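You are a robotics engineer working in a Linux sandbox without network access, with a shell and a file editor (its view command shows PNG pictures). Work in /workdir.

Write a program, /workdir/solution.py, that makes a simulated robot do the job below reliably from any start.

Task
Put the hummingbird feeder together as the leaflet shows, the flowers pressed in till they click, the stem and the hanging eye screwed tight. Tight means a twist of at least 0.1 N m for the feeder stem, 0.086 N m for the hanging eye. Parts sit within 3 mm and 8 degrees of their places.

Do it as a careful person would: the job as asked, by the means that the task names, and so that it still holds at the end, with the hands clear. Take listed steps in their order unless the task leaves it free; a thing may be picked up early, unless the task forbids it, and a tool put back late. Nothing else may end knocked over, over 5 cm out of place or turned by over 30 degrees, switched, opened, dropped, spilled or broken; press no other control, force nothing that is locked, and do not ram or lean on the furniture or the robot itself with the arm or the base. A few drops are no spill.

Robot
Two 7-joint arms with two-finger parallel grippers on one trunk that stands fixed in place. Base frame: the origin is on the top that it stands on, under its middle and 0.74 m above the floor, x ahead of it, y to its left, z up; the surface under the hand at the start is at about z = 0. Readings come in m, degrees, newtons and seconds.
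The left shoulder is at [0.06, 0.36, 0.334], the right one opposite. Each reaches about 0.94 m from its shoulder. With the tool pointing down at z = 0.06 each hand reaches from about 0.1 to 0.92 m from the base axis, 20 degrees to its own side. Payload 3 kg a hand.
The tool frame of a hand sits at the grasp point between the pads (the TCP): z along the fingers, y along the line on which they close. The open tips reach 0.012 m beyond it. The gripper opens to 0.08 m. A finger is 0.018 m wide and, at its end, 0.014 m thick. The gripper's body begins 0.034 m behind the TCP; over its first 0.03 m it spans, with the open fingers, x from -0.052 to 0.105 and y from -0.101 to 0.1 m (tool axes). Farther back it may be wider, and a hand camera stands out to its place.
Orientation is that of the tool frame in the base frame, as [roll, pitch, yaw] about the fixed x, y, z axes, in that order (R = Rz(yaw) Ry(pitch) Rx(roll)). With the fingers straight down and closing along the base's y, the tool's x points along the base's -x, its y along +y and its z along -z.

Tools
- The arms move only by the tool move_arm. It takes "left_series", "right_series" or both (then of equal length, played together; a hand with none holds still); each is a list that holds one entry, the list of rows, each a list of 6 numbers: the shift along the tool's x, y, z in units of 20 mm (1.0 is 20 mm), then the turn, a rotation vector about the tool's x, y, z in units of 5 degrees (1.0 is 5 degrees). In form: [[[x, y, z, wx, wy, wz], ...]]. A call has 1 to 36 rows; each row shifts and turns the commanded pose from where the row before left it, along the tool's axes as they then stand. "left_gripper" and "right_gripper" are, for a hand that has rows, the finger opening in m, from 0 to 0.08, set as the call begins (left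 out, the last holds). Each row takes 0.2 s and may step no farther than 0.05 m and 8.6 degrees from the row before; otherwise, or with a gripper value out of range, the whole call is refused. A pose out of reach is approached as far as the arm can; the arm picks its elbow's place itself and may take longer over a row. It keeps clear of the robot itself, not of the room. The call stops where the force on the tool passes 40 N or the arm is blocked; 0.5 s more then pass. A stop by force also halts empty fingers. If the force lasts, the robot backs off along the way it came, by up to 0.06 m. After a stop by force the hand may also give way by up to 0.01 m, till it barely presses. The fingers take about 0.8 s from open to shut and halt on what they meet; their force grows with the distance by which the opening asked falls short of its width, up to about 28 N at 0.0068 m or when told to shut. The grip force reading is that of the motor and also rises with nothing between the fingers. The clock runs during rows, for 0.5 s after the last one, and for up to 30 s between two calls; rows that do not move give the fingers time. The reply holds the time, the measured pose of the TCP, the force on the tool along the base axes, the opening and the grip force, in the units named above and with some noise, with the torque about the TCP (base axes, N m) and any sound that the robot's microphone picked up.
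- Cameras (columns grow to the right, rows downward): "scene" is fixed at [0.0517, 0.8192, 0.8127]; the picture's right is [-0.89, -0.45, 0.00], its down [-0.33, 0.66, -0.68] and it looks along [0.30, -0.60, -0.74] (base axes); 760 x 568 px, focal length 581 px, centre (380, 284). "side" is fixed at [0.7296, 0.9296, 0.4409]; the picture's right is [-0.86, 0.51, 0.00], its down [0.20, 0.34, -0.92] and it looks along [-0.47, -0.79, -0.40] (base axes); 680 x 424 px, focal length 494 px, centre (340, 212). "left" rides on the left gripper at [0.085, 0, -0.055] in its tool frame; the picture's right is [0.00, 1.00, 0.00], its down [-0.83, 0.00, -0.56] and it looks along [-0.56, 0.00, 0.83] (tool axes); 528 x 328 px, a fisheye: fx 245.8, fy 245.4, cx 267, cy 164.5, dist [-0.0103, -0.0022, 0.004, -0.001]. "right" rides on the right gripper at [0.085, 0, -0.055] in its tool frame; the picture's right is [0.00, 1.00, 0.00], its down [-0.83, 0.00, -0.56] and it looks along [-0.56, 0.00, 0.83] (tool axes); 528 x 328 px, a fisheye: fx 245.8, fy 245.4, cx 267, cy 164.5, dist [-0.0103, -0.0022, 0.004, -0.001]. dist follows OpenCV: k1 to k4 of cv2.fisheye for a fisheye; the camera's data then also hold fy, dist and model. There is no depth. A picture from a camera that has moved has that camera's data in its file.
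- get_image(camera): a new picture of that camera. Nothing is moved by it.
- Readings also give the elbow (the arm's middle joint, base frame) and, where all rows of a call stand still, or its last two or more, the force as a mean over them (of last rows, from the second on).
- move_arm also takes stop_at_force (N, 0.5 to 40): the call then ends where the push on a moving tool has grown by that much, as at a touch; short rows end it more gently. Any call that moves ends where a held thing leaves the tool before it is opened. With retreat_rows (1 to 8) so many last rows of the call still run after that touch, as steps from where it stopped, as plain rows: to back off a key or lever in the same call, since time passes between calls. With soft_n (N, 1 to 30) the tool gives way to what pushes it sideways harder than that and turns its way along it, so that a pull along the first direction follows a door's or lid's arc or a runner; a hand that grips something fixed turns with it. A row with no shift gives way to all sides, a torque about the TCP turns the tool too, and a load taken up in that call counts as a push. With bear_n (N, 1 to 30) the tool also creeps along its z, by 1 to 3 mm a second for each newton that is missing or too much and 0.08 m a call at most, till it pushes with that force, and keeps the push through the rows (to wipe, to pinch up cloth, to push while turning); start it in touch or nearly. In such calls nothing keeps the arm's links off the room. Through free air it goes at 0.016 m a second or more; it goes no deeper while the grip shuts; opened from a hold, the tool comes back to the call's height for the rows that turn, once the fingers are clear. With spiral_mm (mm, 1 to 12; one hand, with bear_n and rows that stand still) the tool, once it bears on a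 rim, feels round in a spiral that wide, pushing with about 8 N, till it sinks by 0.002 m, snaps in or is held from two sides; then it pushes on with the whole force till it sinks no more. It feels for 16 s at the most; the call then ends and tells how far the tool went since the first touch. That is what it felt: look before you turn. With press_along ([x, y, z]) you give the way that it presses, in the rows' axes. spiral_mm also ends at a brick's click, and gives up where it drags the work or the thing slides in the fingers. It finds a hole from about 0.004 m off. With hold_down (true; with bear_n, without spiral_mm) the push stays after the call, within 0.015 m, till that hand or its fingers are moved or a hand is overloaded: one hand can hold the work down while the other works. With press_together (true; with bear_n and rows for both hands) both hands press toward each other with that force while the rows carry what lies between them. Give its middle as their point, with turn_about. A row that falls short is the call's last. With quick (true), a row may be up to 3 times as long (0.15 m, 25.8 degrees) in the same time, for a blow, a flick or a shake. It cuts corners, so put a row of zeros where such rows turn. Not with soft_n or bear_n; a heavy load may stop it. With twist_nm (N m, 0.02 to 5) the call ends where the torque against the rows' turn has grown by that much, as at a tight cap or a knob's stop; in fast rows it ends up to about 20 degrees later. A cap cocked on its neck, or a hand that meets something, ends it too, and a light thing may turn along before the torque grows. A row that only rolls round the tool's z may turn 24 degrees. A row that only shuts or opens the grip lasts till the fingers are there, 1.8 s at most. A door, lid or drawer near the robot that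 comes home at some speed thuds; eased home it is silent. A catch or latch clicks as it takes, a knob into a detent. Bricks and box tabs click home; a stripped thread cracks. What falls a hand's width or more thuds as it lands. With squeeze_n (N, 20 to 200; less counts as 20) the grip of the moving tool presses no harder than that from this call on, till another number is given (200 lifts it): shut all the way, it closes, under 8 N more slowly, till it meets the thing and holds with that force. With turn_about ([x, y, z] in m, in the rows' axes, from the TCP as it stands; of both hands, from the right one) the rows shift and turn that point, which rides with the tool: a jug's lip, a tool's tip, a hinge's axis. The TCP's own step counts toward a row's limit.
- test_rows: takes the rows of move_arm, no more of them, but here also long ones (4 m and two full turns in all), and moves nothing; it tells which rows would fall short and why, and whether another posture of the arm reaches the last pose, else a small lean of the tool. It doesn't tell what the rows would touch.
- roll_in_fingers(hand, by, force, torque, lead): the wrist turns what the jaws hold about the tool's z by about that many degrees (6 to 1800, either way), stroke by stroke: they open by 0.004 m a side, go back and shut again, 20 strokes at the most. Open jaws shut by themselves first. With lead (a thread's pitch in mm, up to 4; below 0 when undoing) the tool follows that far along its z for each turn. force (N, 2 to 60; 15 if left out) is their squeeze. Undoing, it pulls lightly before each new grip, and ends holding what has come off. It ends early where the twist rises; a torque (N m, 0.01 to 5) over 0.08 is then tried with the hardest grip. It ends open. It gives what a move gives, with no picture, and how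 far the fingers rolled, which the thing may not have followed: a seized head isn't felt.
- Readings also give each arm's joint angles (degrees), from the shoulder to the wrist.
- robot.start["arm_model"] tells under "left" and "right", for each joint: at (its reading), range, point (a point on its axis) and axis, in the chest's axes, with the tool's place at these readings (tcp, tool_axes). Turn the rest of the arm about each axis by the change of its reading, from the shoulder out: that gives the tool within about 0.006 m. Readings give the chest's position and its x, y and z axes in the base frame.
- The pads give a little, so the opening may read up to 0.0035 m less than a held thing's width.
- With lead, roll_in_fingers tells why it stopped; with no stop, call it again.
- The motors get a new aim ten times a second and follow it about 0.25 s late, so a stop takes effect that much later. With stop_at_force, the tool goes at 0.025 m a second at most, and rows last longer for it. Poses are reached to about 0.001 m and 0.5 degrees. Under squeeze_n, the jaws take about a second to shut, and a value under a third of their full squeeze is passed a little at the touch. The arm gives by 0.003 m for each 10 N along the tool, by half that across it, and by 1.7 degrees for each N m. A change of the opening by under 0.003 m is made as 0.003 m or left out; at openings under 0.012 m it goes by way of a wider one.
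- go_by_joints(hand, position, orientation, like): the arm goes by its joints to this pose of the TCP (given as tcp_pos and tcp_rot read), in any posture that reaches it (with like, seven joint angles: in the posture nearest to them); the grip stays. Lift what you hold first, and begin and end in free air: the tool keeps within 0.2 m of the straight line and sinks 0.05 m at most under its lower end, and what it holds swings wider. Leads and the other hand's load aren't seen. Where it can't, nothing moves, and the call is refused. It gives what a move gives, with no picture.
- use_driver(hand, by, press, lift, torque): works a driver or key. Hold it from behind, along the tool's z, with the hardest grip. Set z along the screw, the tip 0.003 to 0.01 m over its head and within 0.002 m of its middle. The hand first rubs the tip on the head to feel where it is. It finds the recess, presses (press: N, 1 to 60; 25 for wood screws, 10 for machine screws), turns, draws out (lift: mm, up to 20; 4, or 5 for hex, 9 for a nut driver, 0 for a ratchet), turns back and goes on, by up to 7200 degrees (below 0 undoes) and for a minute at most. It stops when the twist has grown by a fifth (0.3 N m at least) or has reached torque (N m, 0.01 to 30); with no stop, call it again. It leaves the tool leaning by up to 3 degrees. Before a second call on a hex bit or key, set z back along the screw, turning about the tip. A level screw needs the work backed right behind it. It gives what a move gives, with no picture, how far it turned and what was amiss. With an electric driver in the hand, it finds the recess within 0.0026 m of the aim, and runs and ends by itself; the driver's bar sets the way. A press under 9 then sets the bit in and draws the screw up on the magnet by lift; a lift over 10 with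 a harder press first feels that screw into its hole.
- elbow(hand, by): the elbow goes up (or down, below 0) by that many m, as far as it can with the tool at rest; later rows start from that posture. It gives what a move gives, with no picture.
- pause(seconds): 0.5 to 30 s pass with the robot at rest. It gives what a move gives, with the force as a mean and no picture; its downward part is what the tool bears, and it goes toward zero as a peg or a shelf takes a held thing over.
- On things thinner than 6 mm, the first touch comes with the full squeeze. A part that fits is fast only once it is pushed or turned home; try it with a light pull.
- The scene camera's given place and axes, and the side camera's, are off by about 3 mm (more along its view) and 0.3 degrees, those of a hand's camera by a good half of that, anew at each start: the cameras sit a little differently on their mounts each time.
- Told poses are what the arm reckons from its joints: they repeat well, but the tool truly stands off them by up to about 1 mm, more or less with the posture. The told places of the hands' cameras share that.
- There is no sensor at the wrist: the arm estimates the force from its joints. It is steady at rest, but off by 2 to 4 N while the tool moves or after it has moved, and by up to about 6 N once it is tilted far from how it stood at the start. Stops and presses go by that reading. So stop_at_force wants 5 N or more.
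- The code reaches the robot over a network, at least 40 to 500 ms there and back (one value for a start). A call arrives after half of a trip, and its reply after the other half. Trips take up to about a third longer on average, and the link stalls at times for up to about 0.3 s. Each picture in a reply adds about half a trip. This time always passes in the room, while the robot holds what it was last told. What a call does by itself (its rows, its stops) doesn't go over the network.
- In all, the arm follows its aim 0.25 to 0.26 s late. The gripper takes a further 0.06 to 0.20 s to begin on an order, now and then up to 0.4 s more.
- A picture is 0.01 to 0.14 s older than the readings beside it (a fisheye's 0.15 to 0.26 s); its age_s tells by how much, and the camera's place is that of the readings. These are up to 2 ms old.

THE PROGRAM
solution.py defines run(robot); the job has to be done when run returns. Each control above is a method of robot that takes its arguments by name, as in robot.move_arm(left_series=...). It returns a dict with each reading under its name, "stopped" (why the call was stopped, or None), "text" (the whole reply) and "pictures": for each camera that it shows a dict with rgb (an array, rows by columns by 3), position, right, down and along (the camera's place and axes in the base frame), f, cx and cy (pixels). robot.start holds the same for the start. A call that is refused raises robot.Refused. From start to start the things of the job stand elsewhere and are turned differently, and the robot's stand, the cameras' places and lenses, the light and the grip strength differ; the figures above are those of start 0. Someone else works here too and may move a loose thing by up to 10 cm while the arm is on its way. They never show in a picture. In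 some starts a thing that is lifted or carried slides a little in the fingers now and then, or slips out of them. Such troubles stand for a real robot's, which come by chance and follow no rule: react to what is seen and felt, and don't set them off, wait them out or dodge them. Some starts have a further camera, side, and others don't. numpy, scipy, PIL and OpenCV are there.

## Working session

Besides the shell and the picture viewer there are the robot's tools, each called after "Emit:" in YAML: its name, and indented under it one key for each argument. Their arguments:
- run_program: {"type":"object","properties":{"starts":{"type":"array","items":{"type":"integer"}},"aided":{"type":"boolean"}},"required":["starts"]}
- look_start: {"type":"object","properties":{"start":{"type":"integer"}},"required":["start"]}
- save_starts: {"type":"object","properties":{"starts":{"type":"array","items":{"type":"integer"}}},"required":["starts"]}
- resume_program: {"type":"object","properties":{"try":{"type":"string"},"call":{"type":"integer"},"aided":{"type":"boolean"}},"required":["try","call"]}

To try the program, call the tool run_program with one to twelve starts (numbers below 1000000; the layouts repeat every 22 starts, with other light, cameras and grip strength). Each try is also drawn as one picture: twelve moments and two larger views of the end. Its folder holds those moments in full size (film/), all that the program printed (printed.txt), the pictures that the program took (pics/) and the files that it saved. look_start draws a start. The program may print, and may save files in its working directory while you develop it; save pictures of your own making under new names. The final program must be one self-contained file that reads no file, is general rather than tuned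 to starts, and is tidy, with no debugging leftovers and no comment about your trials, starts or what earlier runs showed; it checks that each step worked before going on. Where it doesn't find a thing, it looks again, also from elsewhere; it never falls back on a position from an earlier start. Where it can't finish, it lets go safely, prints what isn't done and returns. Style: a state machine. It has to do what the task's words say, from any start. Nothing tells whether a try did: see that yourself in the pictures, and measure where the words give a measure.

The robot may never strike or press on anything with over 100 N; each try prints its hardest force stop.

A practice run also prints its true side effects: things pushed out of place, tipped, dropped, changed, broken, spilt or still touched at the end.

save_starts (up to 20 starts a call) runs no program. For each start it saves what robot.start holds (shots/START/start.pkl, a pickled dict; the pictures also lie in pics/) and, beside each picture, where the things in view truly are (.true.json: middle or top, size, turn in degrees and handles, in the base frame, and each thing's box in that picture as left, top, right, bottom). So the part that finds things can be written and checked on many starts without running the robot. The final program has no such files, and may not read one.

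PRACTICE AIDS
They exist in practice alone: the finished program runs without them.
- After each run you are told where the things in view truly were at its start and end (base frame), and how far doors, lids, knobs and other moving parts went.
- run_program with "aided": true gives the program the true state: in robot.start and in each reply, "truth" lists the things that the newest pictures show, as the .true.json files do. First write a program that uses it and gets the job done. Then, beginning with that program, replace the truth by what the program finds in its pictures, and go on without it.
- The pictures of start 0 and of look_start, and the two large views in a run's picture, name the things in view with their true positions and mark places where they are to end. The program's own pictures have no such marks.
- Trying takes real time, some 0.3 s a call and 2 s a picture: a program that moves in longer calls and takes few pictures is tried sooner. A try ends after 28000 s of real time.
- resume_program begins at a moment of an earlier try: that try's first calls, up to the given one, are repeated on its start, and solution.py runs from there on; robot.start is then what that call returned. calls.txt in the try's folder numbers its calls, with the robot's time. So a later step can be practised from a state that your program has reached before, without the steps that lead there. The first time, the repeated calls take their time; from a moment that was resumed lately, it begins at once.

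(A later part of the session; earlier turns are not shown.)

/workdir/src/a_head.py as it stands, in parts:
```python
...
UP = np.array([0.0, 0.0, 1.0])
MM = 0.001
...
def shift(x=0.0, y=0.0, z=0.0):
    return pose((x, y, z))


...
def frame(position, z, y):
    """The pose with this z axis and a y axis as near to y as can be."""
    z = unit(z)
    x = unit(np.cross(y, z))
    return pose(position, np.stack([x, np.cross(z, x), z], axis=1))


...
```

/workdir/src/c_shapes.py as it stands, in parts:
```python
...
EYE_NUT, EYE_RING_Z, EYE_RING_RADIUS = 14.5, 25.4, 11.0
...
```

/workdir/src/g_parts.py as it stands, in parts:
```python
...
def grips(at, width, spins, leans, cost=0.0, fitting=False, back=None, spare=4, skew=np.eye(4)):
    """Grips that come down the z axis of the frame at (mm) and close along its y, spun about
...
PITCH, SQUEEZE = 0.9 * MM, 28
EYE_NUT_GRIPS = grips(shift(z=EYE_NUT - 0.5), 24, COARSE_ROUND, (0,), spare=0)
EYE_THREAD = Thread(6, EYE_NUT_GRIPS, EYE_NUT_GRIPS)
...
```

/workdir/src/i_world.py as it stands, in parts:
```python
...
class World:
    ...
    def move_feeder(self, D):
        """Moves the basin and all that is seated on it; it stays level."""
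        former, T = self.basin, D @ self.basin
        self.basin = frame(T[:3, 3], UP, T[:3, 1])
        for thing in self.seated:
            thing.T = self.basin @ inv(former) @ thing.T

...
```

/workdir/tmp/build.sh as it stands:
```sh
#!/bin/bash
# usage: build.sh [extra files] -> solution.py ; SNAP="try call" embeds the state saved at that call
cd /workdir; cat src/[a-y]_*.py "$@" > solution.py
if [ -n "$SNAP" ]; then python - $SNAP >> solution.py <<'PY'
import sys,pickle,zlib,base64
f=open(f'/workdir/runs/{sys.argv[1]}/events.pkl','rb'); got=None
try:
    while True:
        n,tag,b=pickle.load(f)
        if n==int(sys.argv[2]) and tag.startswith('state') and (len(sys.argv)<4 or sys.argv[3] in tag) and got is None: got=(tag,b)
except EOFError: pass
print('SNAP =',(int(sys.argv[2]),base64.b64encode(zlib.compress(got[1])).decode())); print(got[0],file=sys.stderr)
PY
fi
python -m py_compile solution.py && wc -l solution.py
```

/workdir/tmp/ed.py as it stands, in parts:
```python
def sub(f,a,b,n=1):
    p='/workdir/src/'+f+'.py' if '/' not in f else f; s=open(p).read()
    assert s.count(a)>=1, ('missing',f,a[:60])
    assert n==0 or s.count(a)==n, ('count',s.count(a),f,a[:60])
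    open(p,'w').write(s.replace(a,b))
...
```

```bash
cd /workdir; tail -c +29001 src/p_job.py; cat tmp/z_dev.py; cat tmp/t20.py; cat tmp/worlds.py; cat tmp/lib.py
```

```text
# ---- dev harness
import pickle, time, io, base64, zlib, traceback, os
np.set_printoptions(precision=2, suppress=True, linewidth=200)
NAMED = {k: v for k, v in list(globals().items()) if isinstance(v, (Shape, Part))}
for _p in (PERCHES, FLOWERS, COVERS, STEMS, GUARDS, BEADS, MOATS, EYES):
    NAMED.update({f"{_p.name}#{i}": g for i, g in enumerate(_p.grips)})
for _k, _t in (("stemthread", STEM_THREAD), ("eyethread", EYE_THREAD)):
    NAMED.update({f"{_k}#{i}": g for i, g in enumerate(_t.running + _t.firm)})
NAMED.update({f"step{i}": s for i, s in enumerate(STEPS)}); NAMED.update({f"state{s.name}": s for s in State})
CLASSES = {k: v for k, v in list(globals().items()) if isinstance(v, type) and v.__module__ == Job.__module__}
NAMED.update(CLASSES)
IDS = {id(v): k for k, v in NAMED.items()}
class _P(pickle.Pickler):
    def persistent_id(self, o):
        if DEV.get("robot") is not None and o is DEV["robot"]: return "robot"
        if id(o) in IDS: return IDS[id(o)]
        if isinstance(o, View): return ("view", dict(o.__dict__, rgb=o.rgb.astype(np.uint8), cues={}))
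        if isinstance(o, dict) and "pictures" in o and o["pictures"]: return ("dict", {k: v for k, v in o.items() if k != "pictures"})
class _U(pickle.Unpickler):
    def persistent_load(self, k):
        if k == "robot": return DEV.get("robot")
        if isinstance(k, tuple):
            if k[0] == "dict": return k[1]
            v = View.__new__(View); v.__dict__.update(k[1]); v.rgb = v.rgb.astype(np.float32); return v
        return NAMED[k]
def dumps(o): f = io.BytesIO(); _P(f).dump(o); return f.getvalue()
def loads(b): return _U(io.BytesIO(b)).load()
DEV = dict(n=0, t=0, job=None)
def log(*a):
    if DEV.get("robot") is None: return print(*a)
    with open("log.txt", "a") as f: print(f"[{DEV['n']} {DEV['t']:.0f}s]", *a, file=f)
def keep(tag, o):
    if DEV.get("robot") is None: return
    with open("events.pkl", "ab") as f: pickle.dump((DEV["n"], tag, dumps(o)), f)
_call = Arms.call
def _logged(self, control, **kw):
    try: r = _call(self, control, **kw)
    except Setback as e:
        log("REFUSED", e, kw.get("hand"), self.joints(kw["hand"]) if "hand" in kw else "", np.round(kw.get("like", 0))); raise
    DEV["n"] += 1; DEV["t"] = r.get("t", DEV["t"])
    if r.get("truth"): DEV["truth"] = r["truth"]
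    if control != "get_image":
        h = kw.get("hand") or next((x for x in HANDS if x + "_series" in kw), None)
        opts = {k: (round(v, 4) if isinstance(v, float) else v) for k, v in kw.items() if k not in ("hand", "position", "orientation", "like") and "series" not in k}
        extra = {k: v for k, v in r.items() if k not in ("t", "text", "pictures", "truth", "stopped") and "joints allow" not in k and not any(k.endswith(e) for e in ("tcp_pos", "tcp_rot", "ft_force", "wrist_torque", "finger_gap", "gripper_force", "joint angles", "elbow", "mean force")) and not k.startswith("chest")}
        with open("moves.txt", "a") as f:
            print(DEV["n"], control, h or "", opts, *((np.array(r[h + "_tcp_pos"]) * 1000, "F", np.array(r[h + "_ft_force"]), "M", np.array(r[h + "_wrist_torque"]), "gap %.1f" % (r[h + "_finger_gap"] * 1000), r[h + "_gripper_force"]) if h else ()), (r["stopped"] or "")[:70], extra or "", file=f)
        with open("texts.txt", "a") as f: print(DEV["n"], r.get("text"), file=f)
    return r
Arms.call = _logged
_refine = refine
def refine(fits, views, blockers=(), *a, **k):
    r = _refine(fits, views, blockers, *a, **k)
    job = DEV["job"]
    if job and job.state.name in ("ALIGN", "CHECK", "FETCH", "HAND_OVER", "INSERT", "START_THREAD", "SCREW", "RELEASE", "RAKE", "TIGHTEN", "CHECK_SCREW") and fits[0].stiffness[0, 0] != 1 / (8 * MM):
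        log("  fit", *(f"| {IDS.get(id(f.shape))} d{f.drift()[:3] * 1000} r{np.degrees(f.drift()[3:])} sup{f.supports} n{f.counts}" for f in fits))
        keep("fit", (fits, views, blockers))
    return r
def _wrap(name):
    inner = getattr(Job, name)
    def method(self):
        keep("state " + name, self); c = time.process_time()
        try:
            nxt = inner(self)
        except Exception as e:
            DEV.setdefault("setbacks", []).append(f"{DEV['n']} {name}: {e}")
            log(name.upper(), "SETBACK", e, "" if isinstance(e, Setback) else traceback.format_exc()); raise
        log(name.upper(), "->", nxt.name, (self.thing.part.name, self.thing.centre.round(3), "tilt %.0f" % angle(self.thing.T[:3, 2], UP)) if name == "inspect" and self.thing else (self.hand if name == "fetch" else ""), "cpu %.0f" % (time.process_time() - c))
        return nxt
    setattr(Job, name, method)
def instrument():
    for s in State:
        if hasattr(Job, s.name.lower()): _wrap(s.name.lower())
_survey = World.survey
def _survey2(self, views, *a, **k):
    keep("survey", views); r = _survey(self, views, *a, **k)
    log("  survey", [(t.part.name[-6:], *(t.centre[:2] * 1000).round().astype(int).tolist()) for t in self.loose]); return r
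World.survey = _survey2
SNAP = None
def run(robot):
    DEV["robot"] = robot; instrument()
    if SNAP:
        DEV["n"] = SNAP[0]; job = loads(zlib.decompress(base64.b64decode(SNAP[1]))); job.arms.readings.update(robot.start)
    else:
        job = Job(robot)
    DEV["job"] = job
    try:
        job.run()
    except Exception:
        log(traceback.format_exc()); print(traceback.format_exc()[-400:])
    keep("state end", job)
    print("seated", len(job.world.seated), "t %.0f" % DEV["t"], "cpu %.0f" % time.process_time(), [x[:70] for x in DEV.get("setbacks", [])[:5]], len(DEV.get("setbacks", [])))

_play = Arms.play
def _play2(self, hand, poses, opening=None, **o):
    ok = _play(self, hand, poses, opening, **o)
    if ok and DEV.get("robot") is not None:
        D = self.tool(hand) @ inv(poses[-1])
        with open("moves.txt", "a") as f: print("      off aim", (self.tool(hand)[:3, 3] - poses[-1][:3, 3]) * 1000, np.degrees(rotvec(D[:3, :3])), file=f)
    return ok
Arms.play = _play2


def _yaws(self, tag):
    if not (DEV.get("robot") is not None and DEV["robot"].start.get("truth")): return
    keep_ = self.arms.reply, self.arms.resting
    self.arms.call('get_image', camera='scene'); self.arms.reply, self.arms.resting = keep_
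    y = {t['name'].split()[-1]: (t['yaw'], t['centre']) for t in DEV['truth'] if t['name'] in ('feeder basin', 'feeder stem', 'hanging eye')}
    s = ['TRUE', tag]
    if 'basin' in y: s += ['basin %.1f' % y['basin'][0], 'off', (np.array(y['basin'][1][:2]) - self.world.basin[:2, 3]) * 1000, 'dyaw %.1f' % wrap(y['basin'][0] - heading(self.world.basin[:, 0]), 90)]
    if 'stem' in y and 'basin' in y: s += ['stem-basin %.1f z %.4f' % (wrap(y['stem'][0] - y['basin'][0]), y['stem'][1][2])]
    if 'eye' in y and 'stem' in y and self.step.part is EYES: s += ['eye-stem %.1f z %.4f' % (wrap(y['eye'][0] - y['stem'][0]), y['eye'][1][2])]
    log(*s)
_stroke = Job.stroke
def _stroke2(self, axis, degrees, push, **o):
    if self.state is State.START_THREAD: _yaws(self, 'engage')
    r = _stroke(self, axis, degrees, push, **o)
    _yaws(self, 'stroke %.0f/%.0f grip %.0f' % (r, degrees, self.arms.readings[self.hand + '_gripper_force'])); return r
Job.stroke = _stroke2
exec(open('tmp/lib.py').read()); exec(open('tmp/worlds.py').read())
def seat(j,th,place=None):
    st=j.step; w=j.world; w.loose.remove(th); th.T=w.base(st)@w.free_places(st)[0]; w.seated.append(th)
for n in map(int,sys.argv[1:]):
    j=job_for(n); w=j.world; out=[]; t0=time.time()
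    while j.world.steps_left():
        ths=[t for t in w.loose if t.part is j.step.part]
        if not ths: out.append('missing '+j.step.part.name); w.loose.append(Thing((j.step.part,),np.eye(4))); seat(j,w.loose[-1]); continue
        th=min(ths,key=lambda t:np.linalg.norm(t.centre-w.basin[:3,3])); t=time.time(); p=plan_fetch(j.rig,j.step,th); t=time.time()-t
        tag='%s(%.2f,%.2f t%.0f)'%(th.part.name.split()[-1],*th.centre[:2],angle(th.T[:3,2],UP))
        if p is None: out.append(tag+' NONE')
        elif p.onward is not plan_seat or p.cost>5 or t>8: out.append(tag+' %s %s %.1f %.0fs'%(p.onward.__name__[5:9],p.hand[0],p.cost,t))
        seat(j,th)
    print(n,'; '.join(out),'| %.0fs'%(time.time()-t0),flush=True)
KIND=dict(perch=PERCHES,flower=FLOWERS,eye=EYES,cover=COVERS,guard=GUARDS,bead=BEADS,moat=MOATS,stem=STEMS)
BB=dict(perch=(13.4,0,17.9),flower=(0,0,12),eye=(0,0,19.3),cover=(0,0,11),guard=(0,0,24),bead=(0,0,9),moat=(0,0,15),stem=(0,0,75))
def truths(n):
    T={}
    for m in (n,n+22):
        for f in glob.glob(f'/workdir/shots/{m}/pics/*.true.json'):
            for t in json.load(open(f))['things']:
                if not any(u['name']==t['name'] and np.linalg.norm(np.subtract(u['centre'],t['centre']))<0.01 for u in T.values()): T[len(T)]=t
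    return list(T.values())
def world(n,seed=0):
    w=World(); rs=np.random.default_rng(seed); ts=truths(n); by={t['name'].split()[-1]:t for t in ts}
    flat=lambda t:pose([*t['centre'][:2],0])@turn(2,t['yaw'])
    w.basin=flat(by['basin']); w.block=flat(by['stem'])@shift(0.037,-0.073)@turn(2,90)
    if 'leaflet' in by: w.leaflet=flat(by['leaflet'])@turn(2,90)@shift(-0.0965)
    else: w.leaflet=pose([0.67-0.0965+(0.09 if n==14 else 0),by['stem']['centre'][1]+0.23,0])
    ys=[t['centre'][1] for t in ts if t['name'].split()[-1] in KIND]; mid=(min(ys)+max(ys))/2; w.ends=(min(mid-0.64,-0.46),max(mid+0.64,0.45))
    for t in ts:
        k=t['name'].split()[-1]; a=t['tilt']
        if k not in KIND: continue
        R=np.eye(4)
        if k=='perch': R=turn(1,36) if a==36 else turn(1,-25)@turn(0,90) if a==90 else turn(1,23)@turn(0,180) if a==157 else turn(1,-a)
        if k=='eye': R=turn(0,90)
        c=np.array(t['centre'])
        if k=='flower' and a>4:
            R=turn(2,rs.uniform(0,360))@turn(1,a)
            if a<90:
                u=(inv(w.block)@[*c,1])[:2]; d=np.abs(u)-(0.1,0.14); v=np.zeros(3); v[np.argmax(d)]=-np.sign(u[np.argmax(d)]); R=turn(2,heading(w.block[:3,:3]@v)-t['yaw'])@turn(1,a)
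        T=pose(c)@turn(2,t['yaw'])@R@pose(-np.array(BB[k])*MM)
        w.loose.append(Thing((KIND[k],),w.rested(KIND[k],T)))
    return w
def job_for(n,seed=0):
    j=faked(state('010_start4',25,'choose')); j.world=j.rig.world=world(n,seed); j.rig.shunned={h:[] for h in HANDS}; j.rig.failed_grips=[]; j.arms.clicks=0
    for h in HANDS: j.arms.robot.q[h]=j.rig.parking[h].joints.copy()
    j.arms.pause(); j.arms.aim={h:j.arms.tool(h) for h in HANDS}
    return j
COL=dict(red=(220,40,40),yellow=(240,220,40),brass=(190,140,40),teal=(40,180,200),green=(40,140,70),pale=(215,215,215),dark=(70,70,70))
def topview(bodies,c,half=0.16,size=300,text='',side=None):
    im=np.full((size,size,3),120,np.uint8)
    items=sorted(((apply(T,s.corners),shape.cue) for shape,T in bodies for s in shape.bodies),key=lambda p:p[0][:,2].max())
    for p,cue in items:
        uv=np.c_[-(p[:,1]-c[1]),-(p[:,0]-c[0])]*size/(2*half)+size/2
        h=cv2.convexHull((uv*16).astype(np.int32)); cv2.fillConvexPoly(im,h,COL[cue],cv2.LINE_AA,4); cv2.polylines(im,[h],True,(0,0,0),1,cv2.LINE_AA,4)
    cv2.putText(im,text,(2,12),0,0.45,(0,0,255),1); return im
import glob,pickle,time,sys,json
for _f in sorted(glob.glob('/workdir/src/[a-y]_*.py')): exec(compile(open(_f).read(),_f,'exec'))
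from PIL import Image
np.set_printoptions(precision=3,suppress=True,linewidth=200)
def save(rows,name='/workdir/tmp/v.png'):
    R=[]
    for r in rows:
        h=max(i.shape[0] for i in r); R.append(np.hstack([np.pad(i,((0,h-i.shape[0]),(0,2),(0,0))) for i in r]))
    w=max(r.shape[1] for r in R)
    Image.fromarray(np.vstack([np.pad(r,((0,2),(0,w-r.shape[1]),(0,0))) for r in R])).save(name)
def grid(ims,cols,name='/workdir/tmp/v.png'): save([ims[i:i+cols] for i in range(0,len(ims),cols)],name)
def overlay(view,shape,T,size=300,half=None,blockers=(),text='',cue=None):
    rows=contour_rows(shape,T,view,blockers,2)
    c=view.project(apply(T,shape.middle))
    uv=view.project(rows[:,:3])
    if half is None: half=max(np.abs(uv-c).max()+6,12) if len(uv) else 60
    s=size/(2*half); M=np.array([[s,0,size/2-s*c[0]],[0,s,size/2-s*c[1]]])
    src=(255*(view.rgb/255)**0.8) if cue is None else np.dstack([view.cue(cue)*255]*3)
    im=cv2.warpAffine(src.astype(np.uint8),M,(size,size),flags=cv2.INTER_CUBIC)
    for p,r in zip(uv,rows):
        q=(M@[*p,1]*16).round().astype(int)
        cv2.circle(im,tuple(q),14,(0,255,0) if r[7]>0.3 and abs(r[6])<1 else (0,80,255),-1,cv2.LINE_AA,4)
    cv2.putText(im,text,(2,12),0,0.42,(255,255,255),1)
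    return im
def start(n): return pickle.load(open(f'/workdir/shots/{n}/start.pkl','rb'))
def data(name): 
    D=pickle.load(open(f'/workdir/runs/{name}/shots.pkl','rb')); return D

def mkview(s):
    h=s['hand'];o=HANDS[h=='left'];T=s['pose'][h]
    bl=[(PALM_BODY,T)]+[(FINGER_SHADOW,T@F) for F in finger_poses(s['gap'][h])]+hand_shapes(s['pose'][o],s['gap'][o])+FIXTURES
    return View(s['pic'],T@s['mount'],bl,np.concatenate([robot_balls(k,s['q'][k],0.08)[0] for k in HANDS]))
exec(open('/workdir/tmp/z_dev.py').read())
def events(name):
    f=open(f'/workdir/runs/{name}/events.pkl','rb'); E=[]
    try:
        while True: E.append(pickle.load(f))
    except EOFError: return E
def state(name,n,tag='state'):
    return loads(next(b for k,t,b in events(name) if k==n and tag in t and t.startswith('state')))
def showfits(name,calls,size=220,cols=6):
    ims=[]
    for k,t,b in events(name):
        if t=='fit' and k in calls:
            fits,views,bl=loads(b)
            for f in fits:
                for v in views[:2]: ims.append(overlay(v,f.shape,f.T,size,blockers=list(bl)+[(o.shape,o.T) for o in fits if o is not f],text=str(k)))
    grid(ims,cols)
exec(open('/workdir/tmp/fake.py').read())
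def survey_views(name):
    """the views of the first survey, rebuilt from the saved pictures"""
    E=events(name); return loads(next(b for k,t,b in E if t=='survey'))
def pic_view(name,file,job):
    def cam(f):
        j=json.load(open(f'/workdir/runs/{name}/pics/{f}.json')); return j,pose(j['position'],np.array([j['right'],j['down'],j['along']]).T)
    h=file.split('_')[1]; first=state(name,0); j0,C0=cam('000_'+h); j,C=cam(file)
    T=C@inv(C0)@first.arms.tool(h); T=pose(T[:3,3],Rotation.from_matrix(T[:3,:3]).as_matrix())
    j['rgb']=np.array(Image.open(f'/workdir/runs/{name}/pics/{file}.png').convert('RGB'))
    return View(j,T@job.arms.mount[h],[(PALM_BODY,T),*FIXTURES,*((FINGER_SHADOW,T@F) for F in finger_poses(0.08))])
def hand_pics(name): return [f[:-4] for f in sorted(os.listdir(f'/workdir/runs/{name}/pics')) if f.endswith(('left.png','right.png')) and not f.startswith('000')]
```

```bash
cd /workdir
python - <<'E'
exec(open('tmp/ed.py').read())
sub('i_world','''        """Moves the basin and all that is seated on it; it stays level."""
        former, T = self.basin, D @ self.basin
        self.basin = frame(T[:3, 3], UP, T[:3, 1])
''','''        """Moves the basin and all that is seated on it; it stays level and on the table."""
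        former, T = self.basin, D @ self.basin
        self.basin = frame((*T[:2, 3], np.clip(T[2, 3], -MM, MM)), UP, T[:3, 1])
''')
sub('g_parts','grips(shift(z=EYE_NUT - 0.5), 24','grips(shift(z=EYE_NUT - 1.5), 24')
E
cat tmp/ed.py; export OMP_NUM_THREADS=1 OPENBLAS_NUM_THREADS=1; tmp/build.sh tmp/z_dev.py; (timeout 500 python tmp/t20.py 0 11 5 > tmp/o1.txt 2>&1 &) ; timeout 500 python tmp/t20.py 10 12 > tmp/o2.txt 2>&1; sleep 5; cat tmp/o1.txt tmp/o2.txt
```

```text
def sub(f,a,b,n=1):
    p='/workdir/src/'+f+'.py' if '/' not in f else f; s=open(p).read()
    assert s.count(a)>=1, ('missing',f,a[:60])
    assert n==0 or s.count(a)==n, ('count',s.count(a),f,a[:60])
    open(p,'w').write(s.replace(a,b))
def span(f,a,b,new):
    p='/workdir/src/'+f+'.py' if '/' not in f else f; s=open(p).read()
    i=s.index(a); j=s.index(b,i+1) if b else len(s)
    open(p,'w').write(s[:i]+new+s[j:])
2974 solution.py
0 perch(0.48,-0.13 t36) NONE; perch(0.34,-0.37 t90) meet l 8.7 2s; perch(0.41,-0.38 t36) seat r 5.6 0s; flower(0.18,-0.18 t180) meet l 8.2 7s; flower(0.17,-0.32 t0) NONE; eye(0.56,0.46 t90) meet l 7.1 0s | 19s
10 perch(0.53,-0.19 t36) layi r 4.0 1s; perch(0.19,-0.46 t36) NONE; perch(0.25,-0.55 t36) layi r 6.3 2s; flower(0.19,-0.37 t0) NONE; eye(0.47,0.00 t90) meet r 7.2 1s | 15s
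12 perch(0.18,-0.38 t36) NONE; perch(0.47,-0.51 t90) meet r 7.6 2s; perch(0.12,-0.46 t36) NONE; flower(0.22,-0.55 t52) layi r 7.8 3s; eye(0.42,0.17 t90) meet r 6.9 0s | 14s
```

```bash
cd /workdir; cat src/d_vision.py; cat tmp/fake.py tmp/t31.py tmp/t33.py
```

```text
# --------------------------------------------------------------------------------------------
# Pictures, colour cues and the fit of a shape to its contours
# --------------------------------------------------------------------------------------------

def ramp(value, low, high):
    return np.clip((value - low) / (high - low), 0, 1)


def sample(image, uv):
    flat = uv.reshape(-1, uv.shape[-2], 2).astype(np.float32)
    out = cv2.remap(image, flat, None, cv2.INTER_LINEAR, borderMode=cv2.BORDER_REPLICATE)
    return out.reshape(uv.shape[:-1] + image.shape[2:])


class View:
    """A picture, the pose of its camera (x right, y down, z ahead) and what blocks its sight."""

    def __init__(self, picture, camera, blockers=(), balls=np.zeros((0, 4))):
        self.rgb = np.asarray(picture["rgb"], np.float32)
        self.size = np.array(self.rgb.shape[1::-1])
        self.camera = camera
        self.focal = np.array([picture["f"], picture.get("fy", picture["f"])])
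        self.centre = np.array([picture["cx"], picture["cy"]])
        self.dist = np.asarray(picture["dist"])
        self.blockers, self.balls = list(blockers), balls
        self.cues = {}

    @property
    def eye(self):
        return self.camera[:3, 3]

    def bent(self, theta):
        t2, k = np.minimum(theta, 1.6) ** 2, self.dist
        return theta * (1 + t2 * (k[0] + t2 * (k[1] + t2 * (k[2] + t2 * k[3]))))

    def project(self, points):
        p = (points - self.eye) @ self.camera[:3, :3]
        r = np.maximum(np.hypot(p[..., 0], p[..., 1]), 1e-9)
        return self.centre + self.focal * p[..., :2] * (
            self.bent(np.arctan2(r, p[..., 2])) / r)[..., None]

    def rays(self, uv):
        p = (np.asarray(uv, float) - self.centre) / self.focal
        r = np.maximum(np.linalg.norm(p, axis=-1, keepdims=True), 1e-9)
        table = np.linspace(0, 1.5, 600)
        theta = np.interp(r, self.bent(table), table)
        return np.concatenate([p / r * np.sin(theta), np.cos(theta)], -1) @ self.camera[:3, :3].T

    def on_level(self, uv, z):
        rays = self.rays(uv)
        return self.eye + rays * ((z - self.eye[2]) / np.minimum(rays[..., 2:], -1e-3))

    def inside(self, uv, border=3):
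        ok = np.all((uv > border) & (uv < self.size - 1 - border), axis=-1)
        return ok & (np.linalg.norm((uv - self.centre) / self.focal, axis=-1) < 1.04)

    def unblocked(self, points, blockers=()):
        """Which of the points the robot and these (shape, pose) pairs leave in sight."""
        blockers = self.blockers + list(blockers)
        bounds = [(*apply(T, shape.middle), shape.radius) for shape, T in blockers]
        balls = np.concatenate([np.reshape(bounds, (-1, 4)), self.balls])
        rays, centres = points - self.eye, balls[:, :3] - self.eye
        lengths, dots = np.sum(rays ** 2, axis=1), centres @ rays.T
        t = np.clip(dots / lengths, 0, 1)
        met = (np.sum(centres ** 2, axis=1) - balls[:, 3] ** 2)[:, None] < t * (2 * dots - t * lengths)
        free = ~met[len(blockers):].any(axis=0)
        for (shape, T), near in zip(blockers, met):
            near = near & free
            if near.any():
                free[near] = shape.entry(apply(inv(T), self.eye), rays[near] @ T[:3, :3]) > 1
        return free

    def seen(self, points, blockers=()):
        seen = self.inside(self.project(points))
        seen[seen] = self.unblocked(points[seen], blockers)
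        return seen

    def open_to_table(self, blockers=()):
        """A picture that is 1 where the sight down to the table is free, else 0."""
        grid = np.stack(np.meshgrid(*(np.arange(1, n, 3.0) for n in self.size)), axis=-1)
        free = self.seen(self.on_level(grid.reshape(-1, 2), MM), blockers).reshape(grid.shape[:2])
        free = cv2.erode(free.astype(np.float32), np.ones((3, 3)))
        return cv2.resize(free, tuple(self.size), interpolation=cv2.INTER_NEAREST)

    def shifted(self, by):
        view = copy.copy(self)
        view.camera = moved(self.camera, by)
        return view

    def cue(self, name):
        """How much each pixel looks like this colour, from 0 to 1."""
        if not self.cues:
            self.cues.update(colour_cues(self.rgb))
        return self.cues[name]


def colour_cues(rgb):
    """The colour cast is taken from the wooden top, whose shades lie along warm = amber.
    Colours fade in glare, so less of them counts there."""
    r, g, b = np.moveaxis(np.log(cv2.GaussianBlur(rgb, (0, 0), 0.7) + 10), 2, 0)
    warm, amber = r - g, g - b
    wood = (warm > 0.15) & (warm < 0.6) & (amber > 0.1) & (amber < 0.6) & (g > 3.9)
    cast = np.median((warm - amber)[wood]) if wood.mean() > 0.05 else 0.0
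    lean = warm - amber - cast
    level = np.percentile(warm[wood] + amber[wood], 70) / 2 if wood.mean() > 0.05 else 0.32
    white = max(np.percentile(g, 99.9), 5.47)
    glare = ramp(g, white - 0.25, white - 0.02)
    yellow = (-lean - cast * glare) / (1 - 0.72 * glare)
    not_green = ramp(warm + 0.07 * glare, -0.07, 0.07)
    cues = {
        "red": ramp(lean / (1 - 0.4 * ramp(r, white - 0.18, white)), 0.2, 0.6) * ramp(warm, 0.2, 0.4),
        "yellow": ramp(yellow, 0.2, 0.5) * not_green,
        "brass": np.maximum(ramp(yellow, 0.15, 0.4), ramp(amber - level, 0.12, 0.32)) * not_green,
        "green": ramp(np.clip(level + cast / 2, 0.2, 0.36) - warm, 0.32, 0.55),
        "pale": ramp(level - (np.abs(warm) + np.abs(amber)) / 2, 0.2 * level, 0.6 * level)
        * ramp(g, 3.8, 4.3),
        "wood": ramp(-np.abs(lean), -0.25, -0.15) * ramp(warm + amber, 0.7 * level, 1.2 * level),
        "dark": -1.4 * np.maximum(np.maximum(r, g), b)}
    return {name: image.astype(np.float32) for name, image in cues.items()}


def measure_edges(view, cue, points, outward, reach):
    """Looks across each contour point for the step where the cue ends. Gives the step's offset
    (pixels, outward), its weight (0 where there is none) and the pixels to a metre."""
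    uv = view.project(points)
    normal = view.project(points + 1e-4 * outward) - uv
    scale = np.linalg.norm(normal, axis=1)
    normal /= scale[:, None]
    steps = np.arange(-reach - 2.5, reach + 2.6, 0.5)
    profile = sample(view.cue(cue), uv[:, None] + steps[:, None] * normal[:, None])
    kernel = np.array([1, 1, 1, 1, 0.6, 0, -0.6, -1, -1, -1, -1]) / 4.6
    drop = ndimage.correlate1d(profile, kernel, axis=1)[:, 5:-5]
    steps = steps[5:-5]
    best = np.argmax(np.minimum(drop, 0.9) * np.exp(-0.35 * (steps / reach) ** 2) + 0.05 * drop, 1)
    weight = ramp(drop[np.arange(len(best)), best], 0.15, 0.45)
    offset = steps[best]
    if reach <= 3:
        fine = np.arange(-2.5, 2.6, 0.25)
        for _ in range(2):
            colour = sample(view.rgb, uv[:, None] + (offset[:, None] + fine)[..., None]
                            * normal[:, None])
            change = np.linalg.norm(colour - colour[:, -3:].mean(axis=1, keepdims=True), axis=2)
            change = np.maximum.accumulate(change[:, ::-1], axis=1)
            contrast = np.maximum(change[:, -2], 1e-3)
            share = np.minimum(change / contrast[:, None], 1)
            offset = offset + np.clip(share.sum(axis=1) * 0.25 - 2.625, -1, 1)
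        weight = weight * ramp(contrast, 8, 30)
    return offset, weight, scale / 1e-4


class Fit:
    """A shape, a guess at its pose, and how well the pictures bear it out. The pose is expected
    within sigma of the first guess: mm along, then degrees about, the given axes."""

    def __init__(self, shape, T, sigma=(20, 20, 20, 40, 40, 40), axes=np.eye(3), pivot=None):
        self.shape, self.T, self.guess = shape, T, T
        self.pivot = shape.middle if pivot is None else pivot
        self.stiffness = np.kron(np.eye(2), axes.T) / np.concatenate(
            [np.multiply(sigma[:3], MM), np.radians(sigma[3:])])[:, None]
        self.support, self.supports, self.counts = 0.0, [], []
        self.score, self.purities = -np.inf, []

    def merit(self):
        return self.support * np.sum(self.counts)

    def drift(self):
        return np.concatenate([apply(self.T, self.pivot) - apply(self.guess, self.pivot),
                               rotvec(self.T[:3, :3] @ self.guess[:3, :3].T)])

    def advance(self, step):
        pivot = apply(self.T, self.pivot)
        self.T = pose(pivot) @ nudge(step) @ pose(-pivot) @ self.T


def contour_rows(shape, T, view, blockers, reach):
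    """Every visible contour point as a row: the point, its outward direction, the offset, weight
    and scale of its edge, and whether it belongs to a hole."""
    rows = [np.zeros((0, 10))]
    for cue, points, outward in shape.contours(apply(inv(T), view.eye)):
        points, outward = apply(T, points), outward @ T[:3, :3].T
        seen = view.seen(points, blockers)
        if seen.any():
            points, outward = points[seen], outward[seen]
            rows.append(np.column_stack([points, outward,
                                         *measure_edges(view, cue, points, outward, reach),
                                         np.full(len(points), cue == "dark")]))
    return np.concatenate(rows)


def refine(fits, views, blockers=(), reaches=(7, 7, 5, 3, 3, 2, 2), slack=0.5):
    """Moves the poses till their contours lie on the edges in the pictures. The poses hold for
    the first view; the other cameras may be about slack mm off where they are thought to be.
    Blur may widen all outlines, and all holes, by a part of a pixel; that is estimated too."""
    first_view = 8 * len(fits)
    offsets = np.zeros((len(views), 3))
    stiffness = block_diag(*(block_diag(fit.stiffness, np.eye(2) / 0.3) for fit in fits),
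                           np.eye(3) / 1e-6, np.eye(3 * len(views) - 3) / (slack * MM))
    prior = stiffness.T @ stiffness
    for reach in reaches:
        blocks = []
        for f, fit in enumerate(fits):
            others = list(blockers) + [(other.shape, other.T) for other in fits if other is not fit]
            for v, view in enumerate(views):
                rows = contour_rows(fit.shape, fit.T, view.shifted(offsets[v]), others, reach)
                push, hole = rows[:, 3:6] * rows[:, 8:9], rows[:, 9:]
                J = np.zeros((len(rows), len(prior)))
                J[:, 8 * f:8 * f + 8] = np.hstack(
                    [push, np.cross(rows[:, :3] - apply(fit.T, fit.pivot), push), hole, 1 - hole])
                J[:, first_view + 3 * v:first_view + 3 * v + 3] = -push
                blocks.append(np.hstack([J, rows[:, 6:8], np.tile((f, v), (len(rows), 1))]))
        rows = np.concatenate(blocks)
        J, (offset, weight, of_fit, of_view) = rows[:, :-4], rows[:, -4:].T
        away = np.concatenate([*(np.append(fit.drift(), (0, 0)) for fit in fits), offsets.ravel()])
        step = np.zeros(len(prior))
        for _ in range(4):
            w = weight / (1 + ((offset - J @ step) / (0.25 * reach)) ** 2) / (0.4 * reach) ** 2
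            step = np.linalg.solve(J.T @ (J * w[:, None]) + prior, J.T @ (w * offset) - prior @ away)
        offsets += step[first_view:].reshape(-1, 3)
        good = (weight > 0.3) & (np.abs(offset - J @ step) < 1.0)
        for f, fit in enumerate(fits):
            fit.advance(step[8 * f:8 * f + 6])
            own = [(of_fit == f) & (of_view == v) for v in range(len(views))]
            fit.counts = np.array([good[rows].sum() for rows in own])
            fit.supports = fit.counts / (np.sum(own, axis=1) + 3)
            fit.support = fit.counts.sum() / (np.sum(own) + 3)
    return fits[0]


# --------------------------------------------------------------------------------------------
# The fingers in their own camera: they tell where that camera sits on its mount
# --------------------------------------------------------------------------------------------

CAMERA_SLANT = 34.25
CAMERA_MOUNT = shift(0.085, 0, -0.055) @ turn(1, -CAMERA_SLANT) @ turn(2, 90)
PAD_NEAR, PAD_FAR, PAD_BACK, PAD_TIP, PAD_THICK = 10.95, -8.05, -5.72, 7.88, 8.0


class Pads:
    """The edges of the dark finger pads that stand out in the hand's own picture."""

    middle = np.zeros(3)

    def __init__(self, opening):
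        inner = opening / MM / 2
        outer = inner + PAD_THICK
        front = loop_edges([(PAD_NEAR, outer, PAD_BACK), (PAD_NEAR, outer, PAD_TIP),
                            (PAD_NEAR, inner + 1, PAD_TIP)], (1, 0, 0), closed=False)
        back = loop_edges([(PAD_FAR, inner + 1, PAD_BACK), (PAD_FAR, outer, PAD_BACK),
                           (PAD_NEAR, outer, PAD_BACK)], (0, 0, -1), closed=False)
        edges = np.concatenate([front, back])
        self.edges = np.concatenate([edges, edges * (1, -1, 1)])

    def contours(self, eye):
        p, t, side, _ = np.moveaxis(self.edges, 1, 0)
        out = unit(np.cross(t, p - eye))
        return [("dark", p, out * np.sign(np.sum(out * side, axis=1))[:, None])]


def calibrate_camera(picture, opening):
    """The camera's pose in the tool frame, from a picture of the fingers."""
    view, pads = View(picture, CAMERA_MOUNT), Pads(opening)
    fits = [Fit(pads, np.eye(4), (2, 2, 2, 0.15, 0.15, 0.15)) for _ in range(9)]
    for fit, (up, across) in zip(fits, product((-3, 0, 3), repeat=2)):
        fit.T = pose(apply(CAMERA_MOUNT, np.array([across, up, 0]) * MM) - CAMERA_MOUNT[:3, 3])
        refine([fit], [view])
    return inv(max(fits, key=lambda fit: fit.support).T) @ CAMERA_MOUNT
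class Fake:
    """kinematics-only stand-in for the robot"""
    class Refused(Exception): pass
    def __init__(s,readings):
        s.q={h:np.array(readings[h+'_joint angles'],float) for h in HANDS}; s.gap={h:readings[h+'_finger_gap'] for h in HANDS}; s.t=0; s.pic=start(0)['pictures']; s.width={h:0 for h in HANDS}
    def reply(s,**k):
        r=dict(t=s.t,stopped=None,text='',pictures={},**k)
        for h in HANDS:
            T=tool_pose(h,s.q[h]); r.update({h+'_tcp_pos':T[:3,3].tolist(),h+'_tcp_rot':roll_pitch_yaw(T),h+'_ft_force':[0,0,0],h+'_wrist_torque':[0,0,0],h+'_finger_gap':s.gap[h],h+'_gripper_force':0,h+'_joint angles':s.q[h].tolist()})
        return r
    def pause(s,seconds): s.t+=seconds; return s.reply()
    def get_image(s,camera): return dict(pictures=s.pic)
    def go_by_joints(s,hand,position,orientation,like): s.t+=0.8+np.abs(s.q[hand]-like).max()/40; s.q[hand]=np.array(like); return s.reply()
    def move_arm(s,**k):
        for h in HANDS:
            if h+'_series' in k:
                T=tool_pose(h,s.q[h]); P=[]; rows=k[h+'_series'][0]; assert len(rows)<=36
                for r in rows:
                    r=np.array(r); T=T@nudge(np.r_[r[:3]*0.02,np.radians(r[3:]*5)]); P.append(T)
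                tr=follow(h,s.q[h],P); s.t+=0.5+0.2*len(rows)
                if tr is None: print('FAKE: cannot follow',h,s.q[h].round())
                else: s.q[h]=tr[-1]
                if h+'_gripper' in k: s.gap[h]=max(k[h+'_gripper'],s.width[h])
        return s.reply()
def faked(job):
    job.arms.robot=Fake(job.arms.readings); Arms.call=_call; return job
exec(open('tmp/lib.py').read())
ims=[]
for name in sys.argv[1:]:
    try: views=survey_views(name)
    except Exception as e: print(name,e); continue
    ch=Chart(views); e=table_ends(ch); print(name,np.round(e,3), round(e[1]-e[0],3))
    P=ch.points(0); tot=0;w=0.001
    for v,o in zip(views,ch.open):
        uv=v.project(P); r=unit(P-v.eye); ww=(sample(o,uv)*v.inside(uv)*r[...,2]**6)[...,None]
        tot=tot+ww*np.dstack([sample(np.ascontiguousarray(v.rgb[...,c]),uv) for c in range(3)]); w=w+ww
    im=(tot/w).clip(0,255).astype(np.uint8)
    wood=ch.map('wood',0); rows=(ch.xy[:,0,0]>0.1)&(ch.xy[:,0,0]<0.68)
    for j,m in enumerate(wood[rows].mean(axis=0)): cv2.circle(im,(j,int(225-100*m)),1,(0,255,255),-1)
    cv2.putText(im,name,(2,12),0,0.45,(255,255,255),1); ims.append(im)
grid(ims,2)
exec(open('tmp/lib.py').read())
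name=sys.argv[1]; ims=[]
for n in map(int,sys.argv[2:]):
    job=loads(next(b for k,t,b in events(name) if k==n and t.startswith('state'))); th=job.thing
    if th.part in (FLOWERS,EYES): th=Thing((FLOWERS,EYES),pose(th.centre),False)
    bl=job.world.known([job.thing])
    ground=float(job.world.ground(th.centre[:2]))
    fits=[find_pose(p,th.centre,job.views,bl,ground) for p in th.kinds]
    print(n,[(p.name[-6:],round(f.score),f.supports.round(2),f.purities.round(2),'tilt %.0f'%angle(f.T[:3,2],UP),apply(f.T,p.shape.middle).round(4)) for f,p in zip(fits,th.kinds)])
    f,p=max(zip(fits,th.kinds),key=lambda q:q[0].score*q[0].support)
    for v in job.views:
        half=1.6*p.shape.radius*246/np.linalg.norm(v.eye-th.centre)
        for cue in (None,p.shape.cue):
            ims.append(overlay(v,p.shape,f.T,240,half,bl,text=str(n),cue=cue))
grid(ims,4)
```

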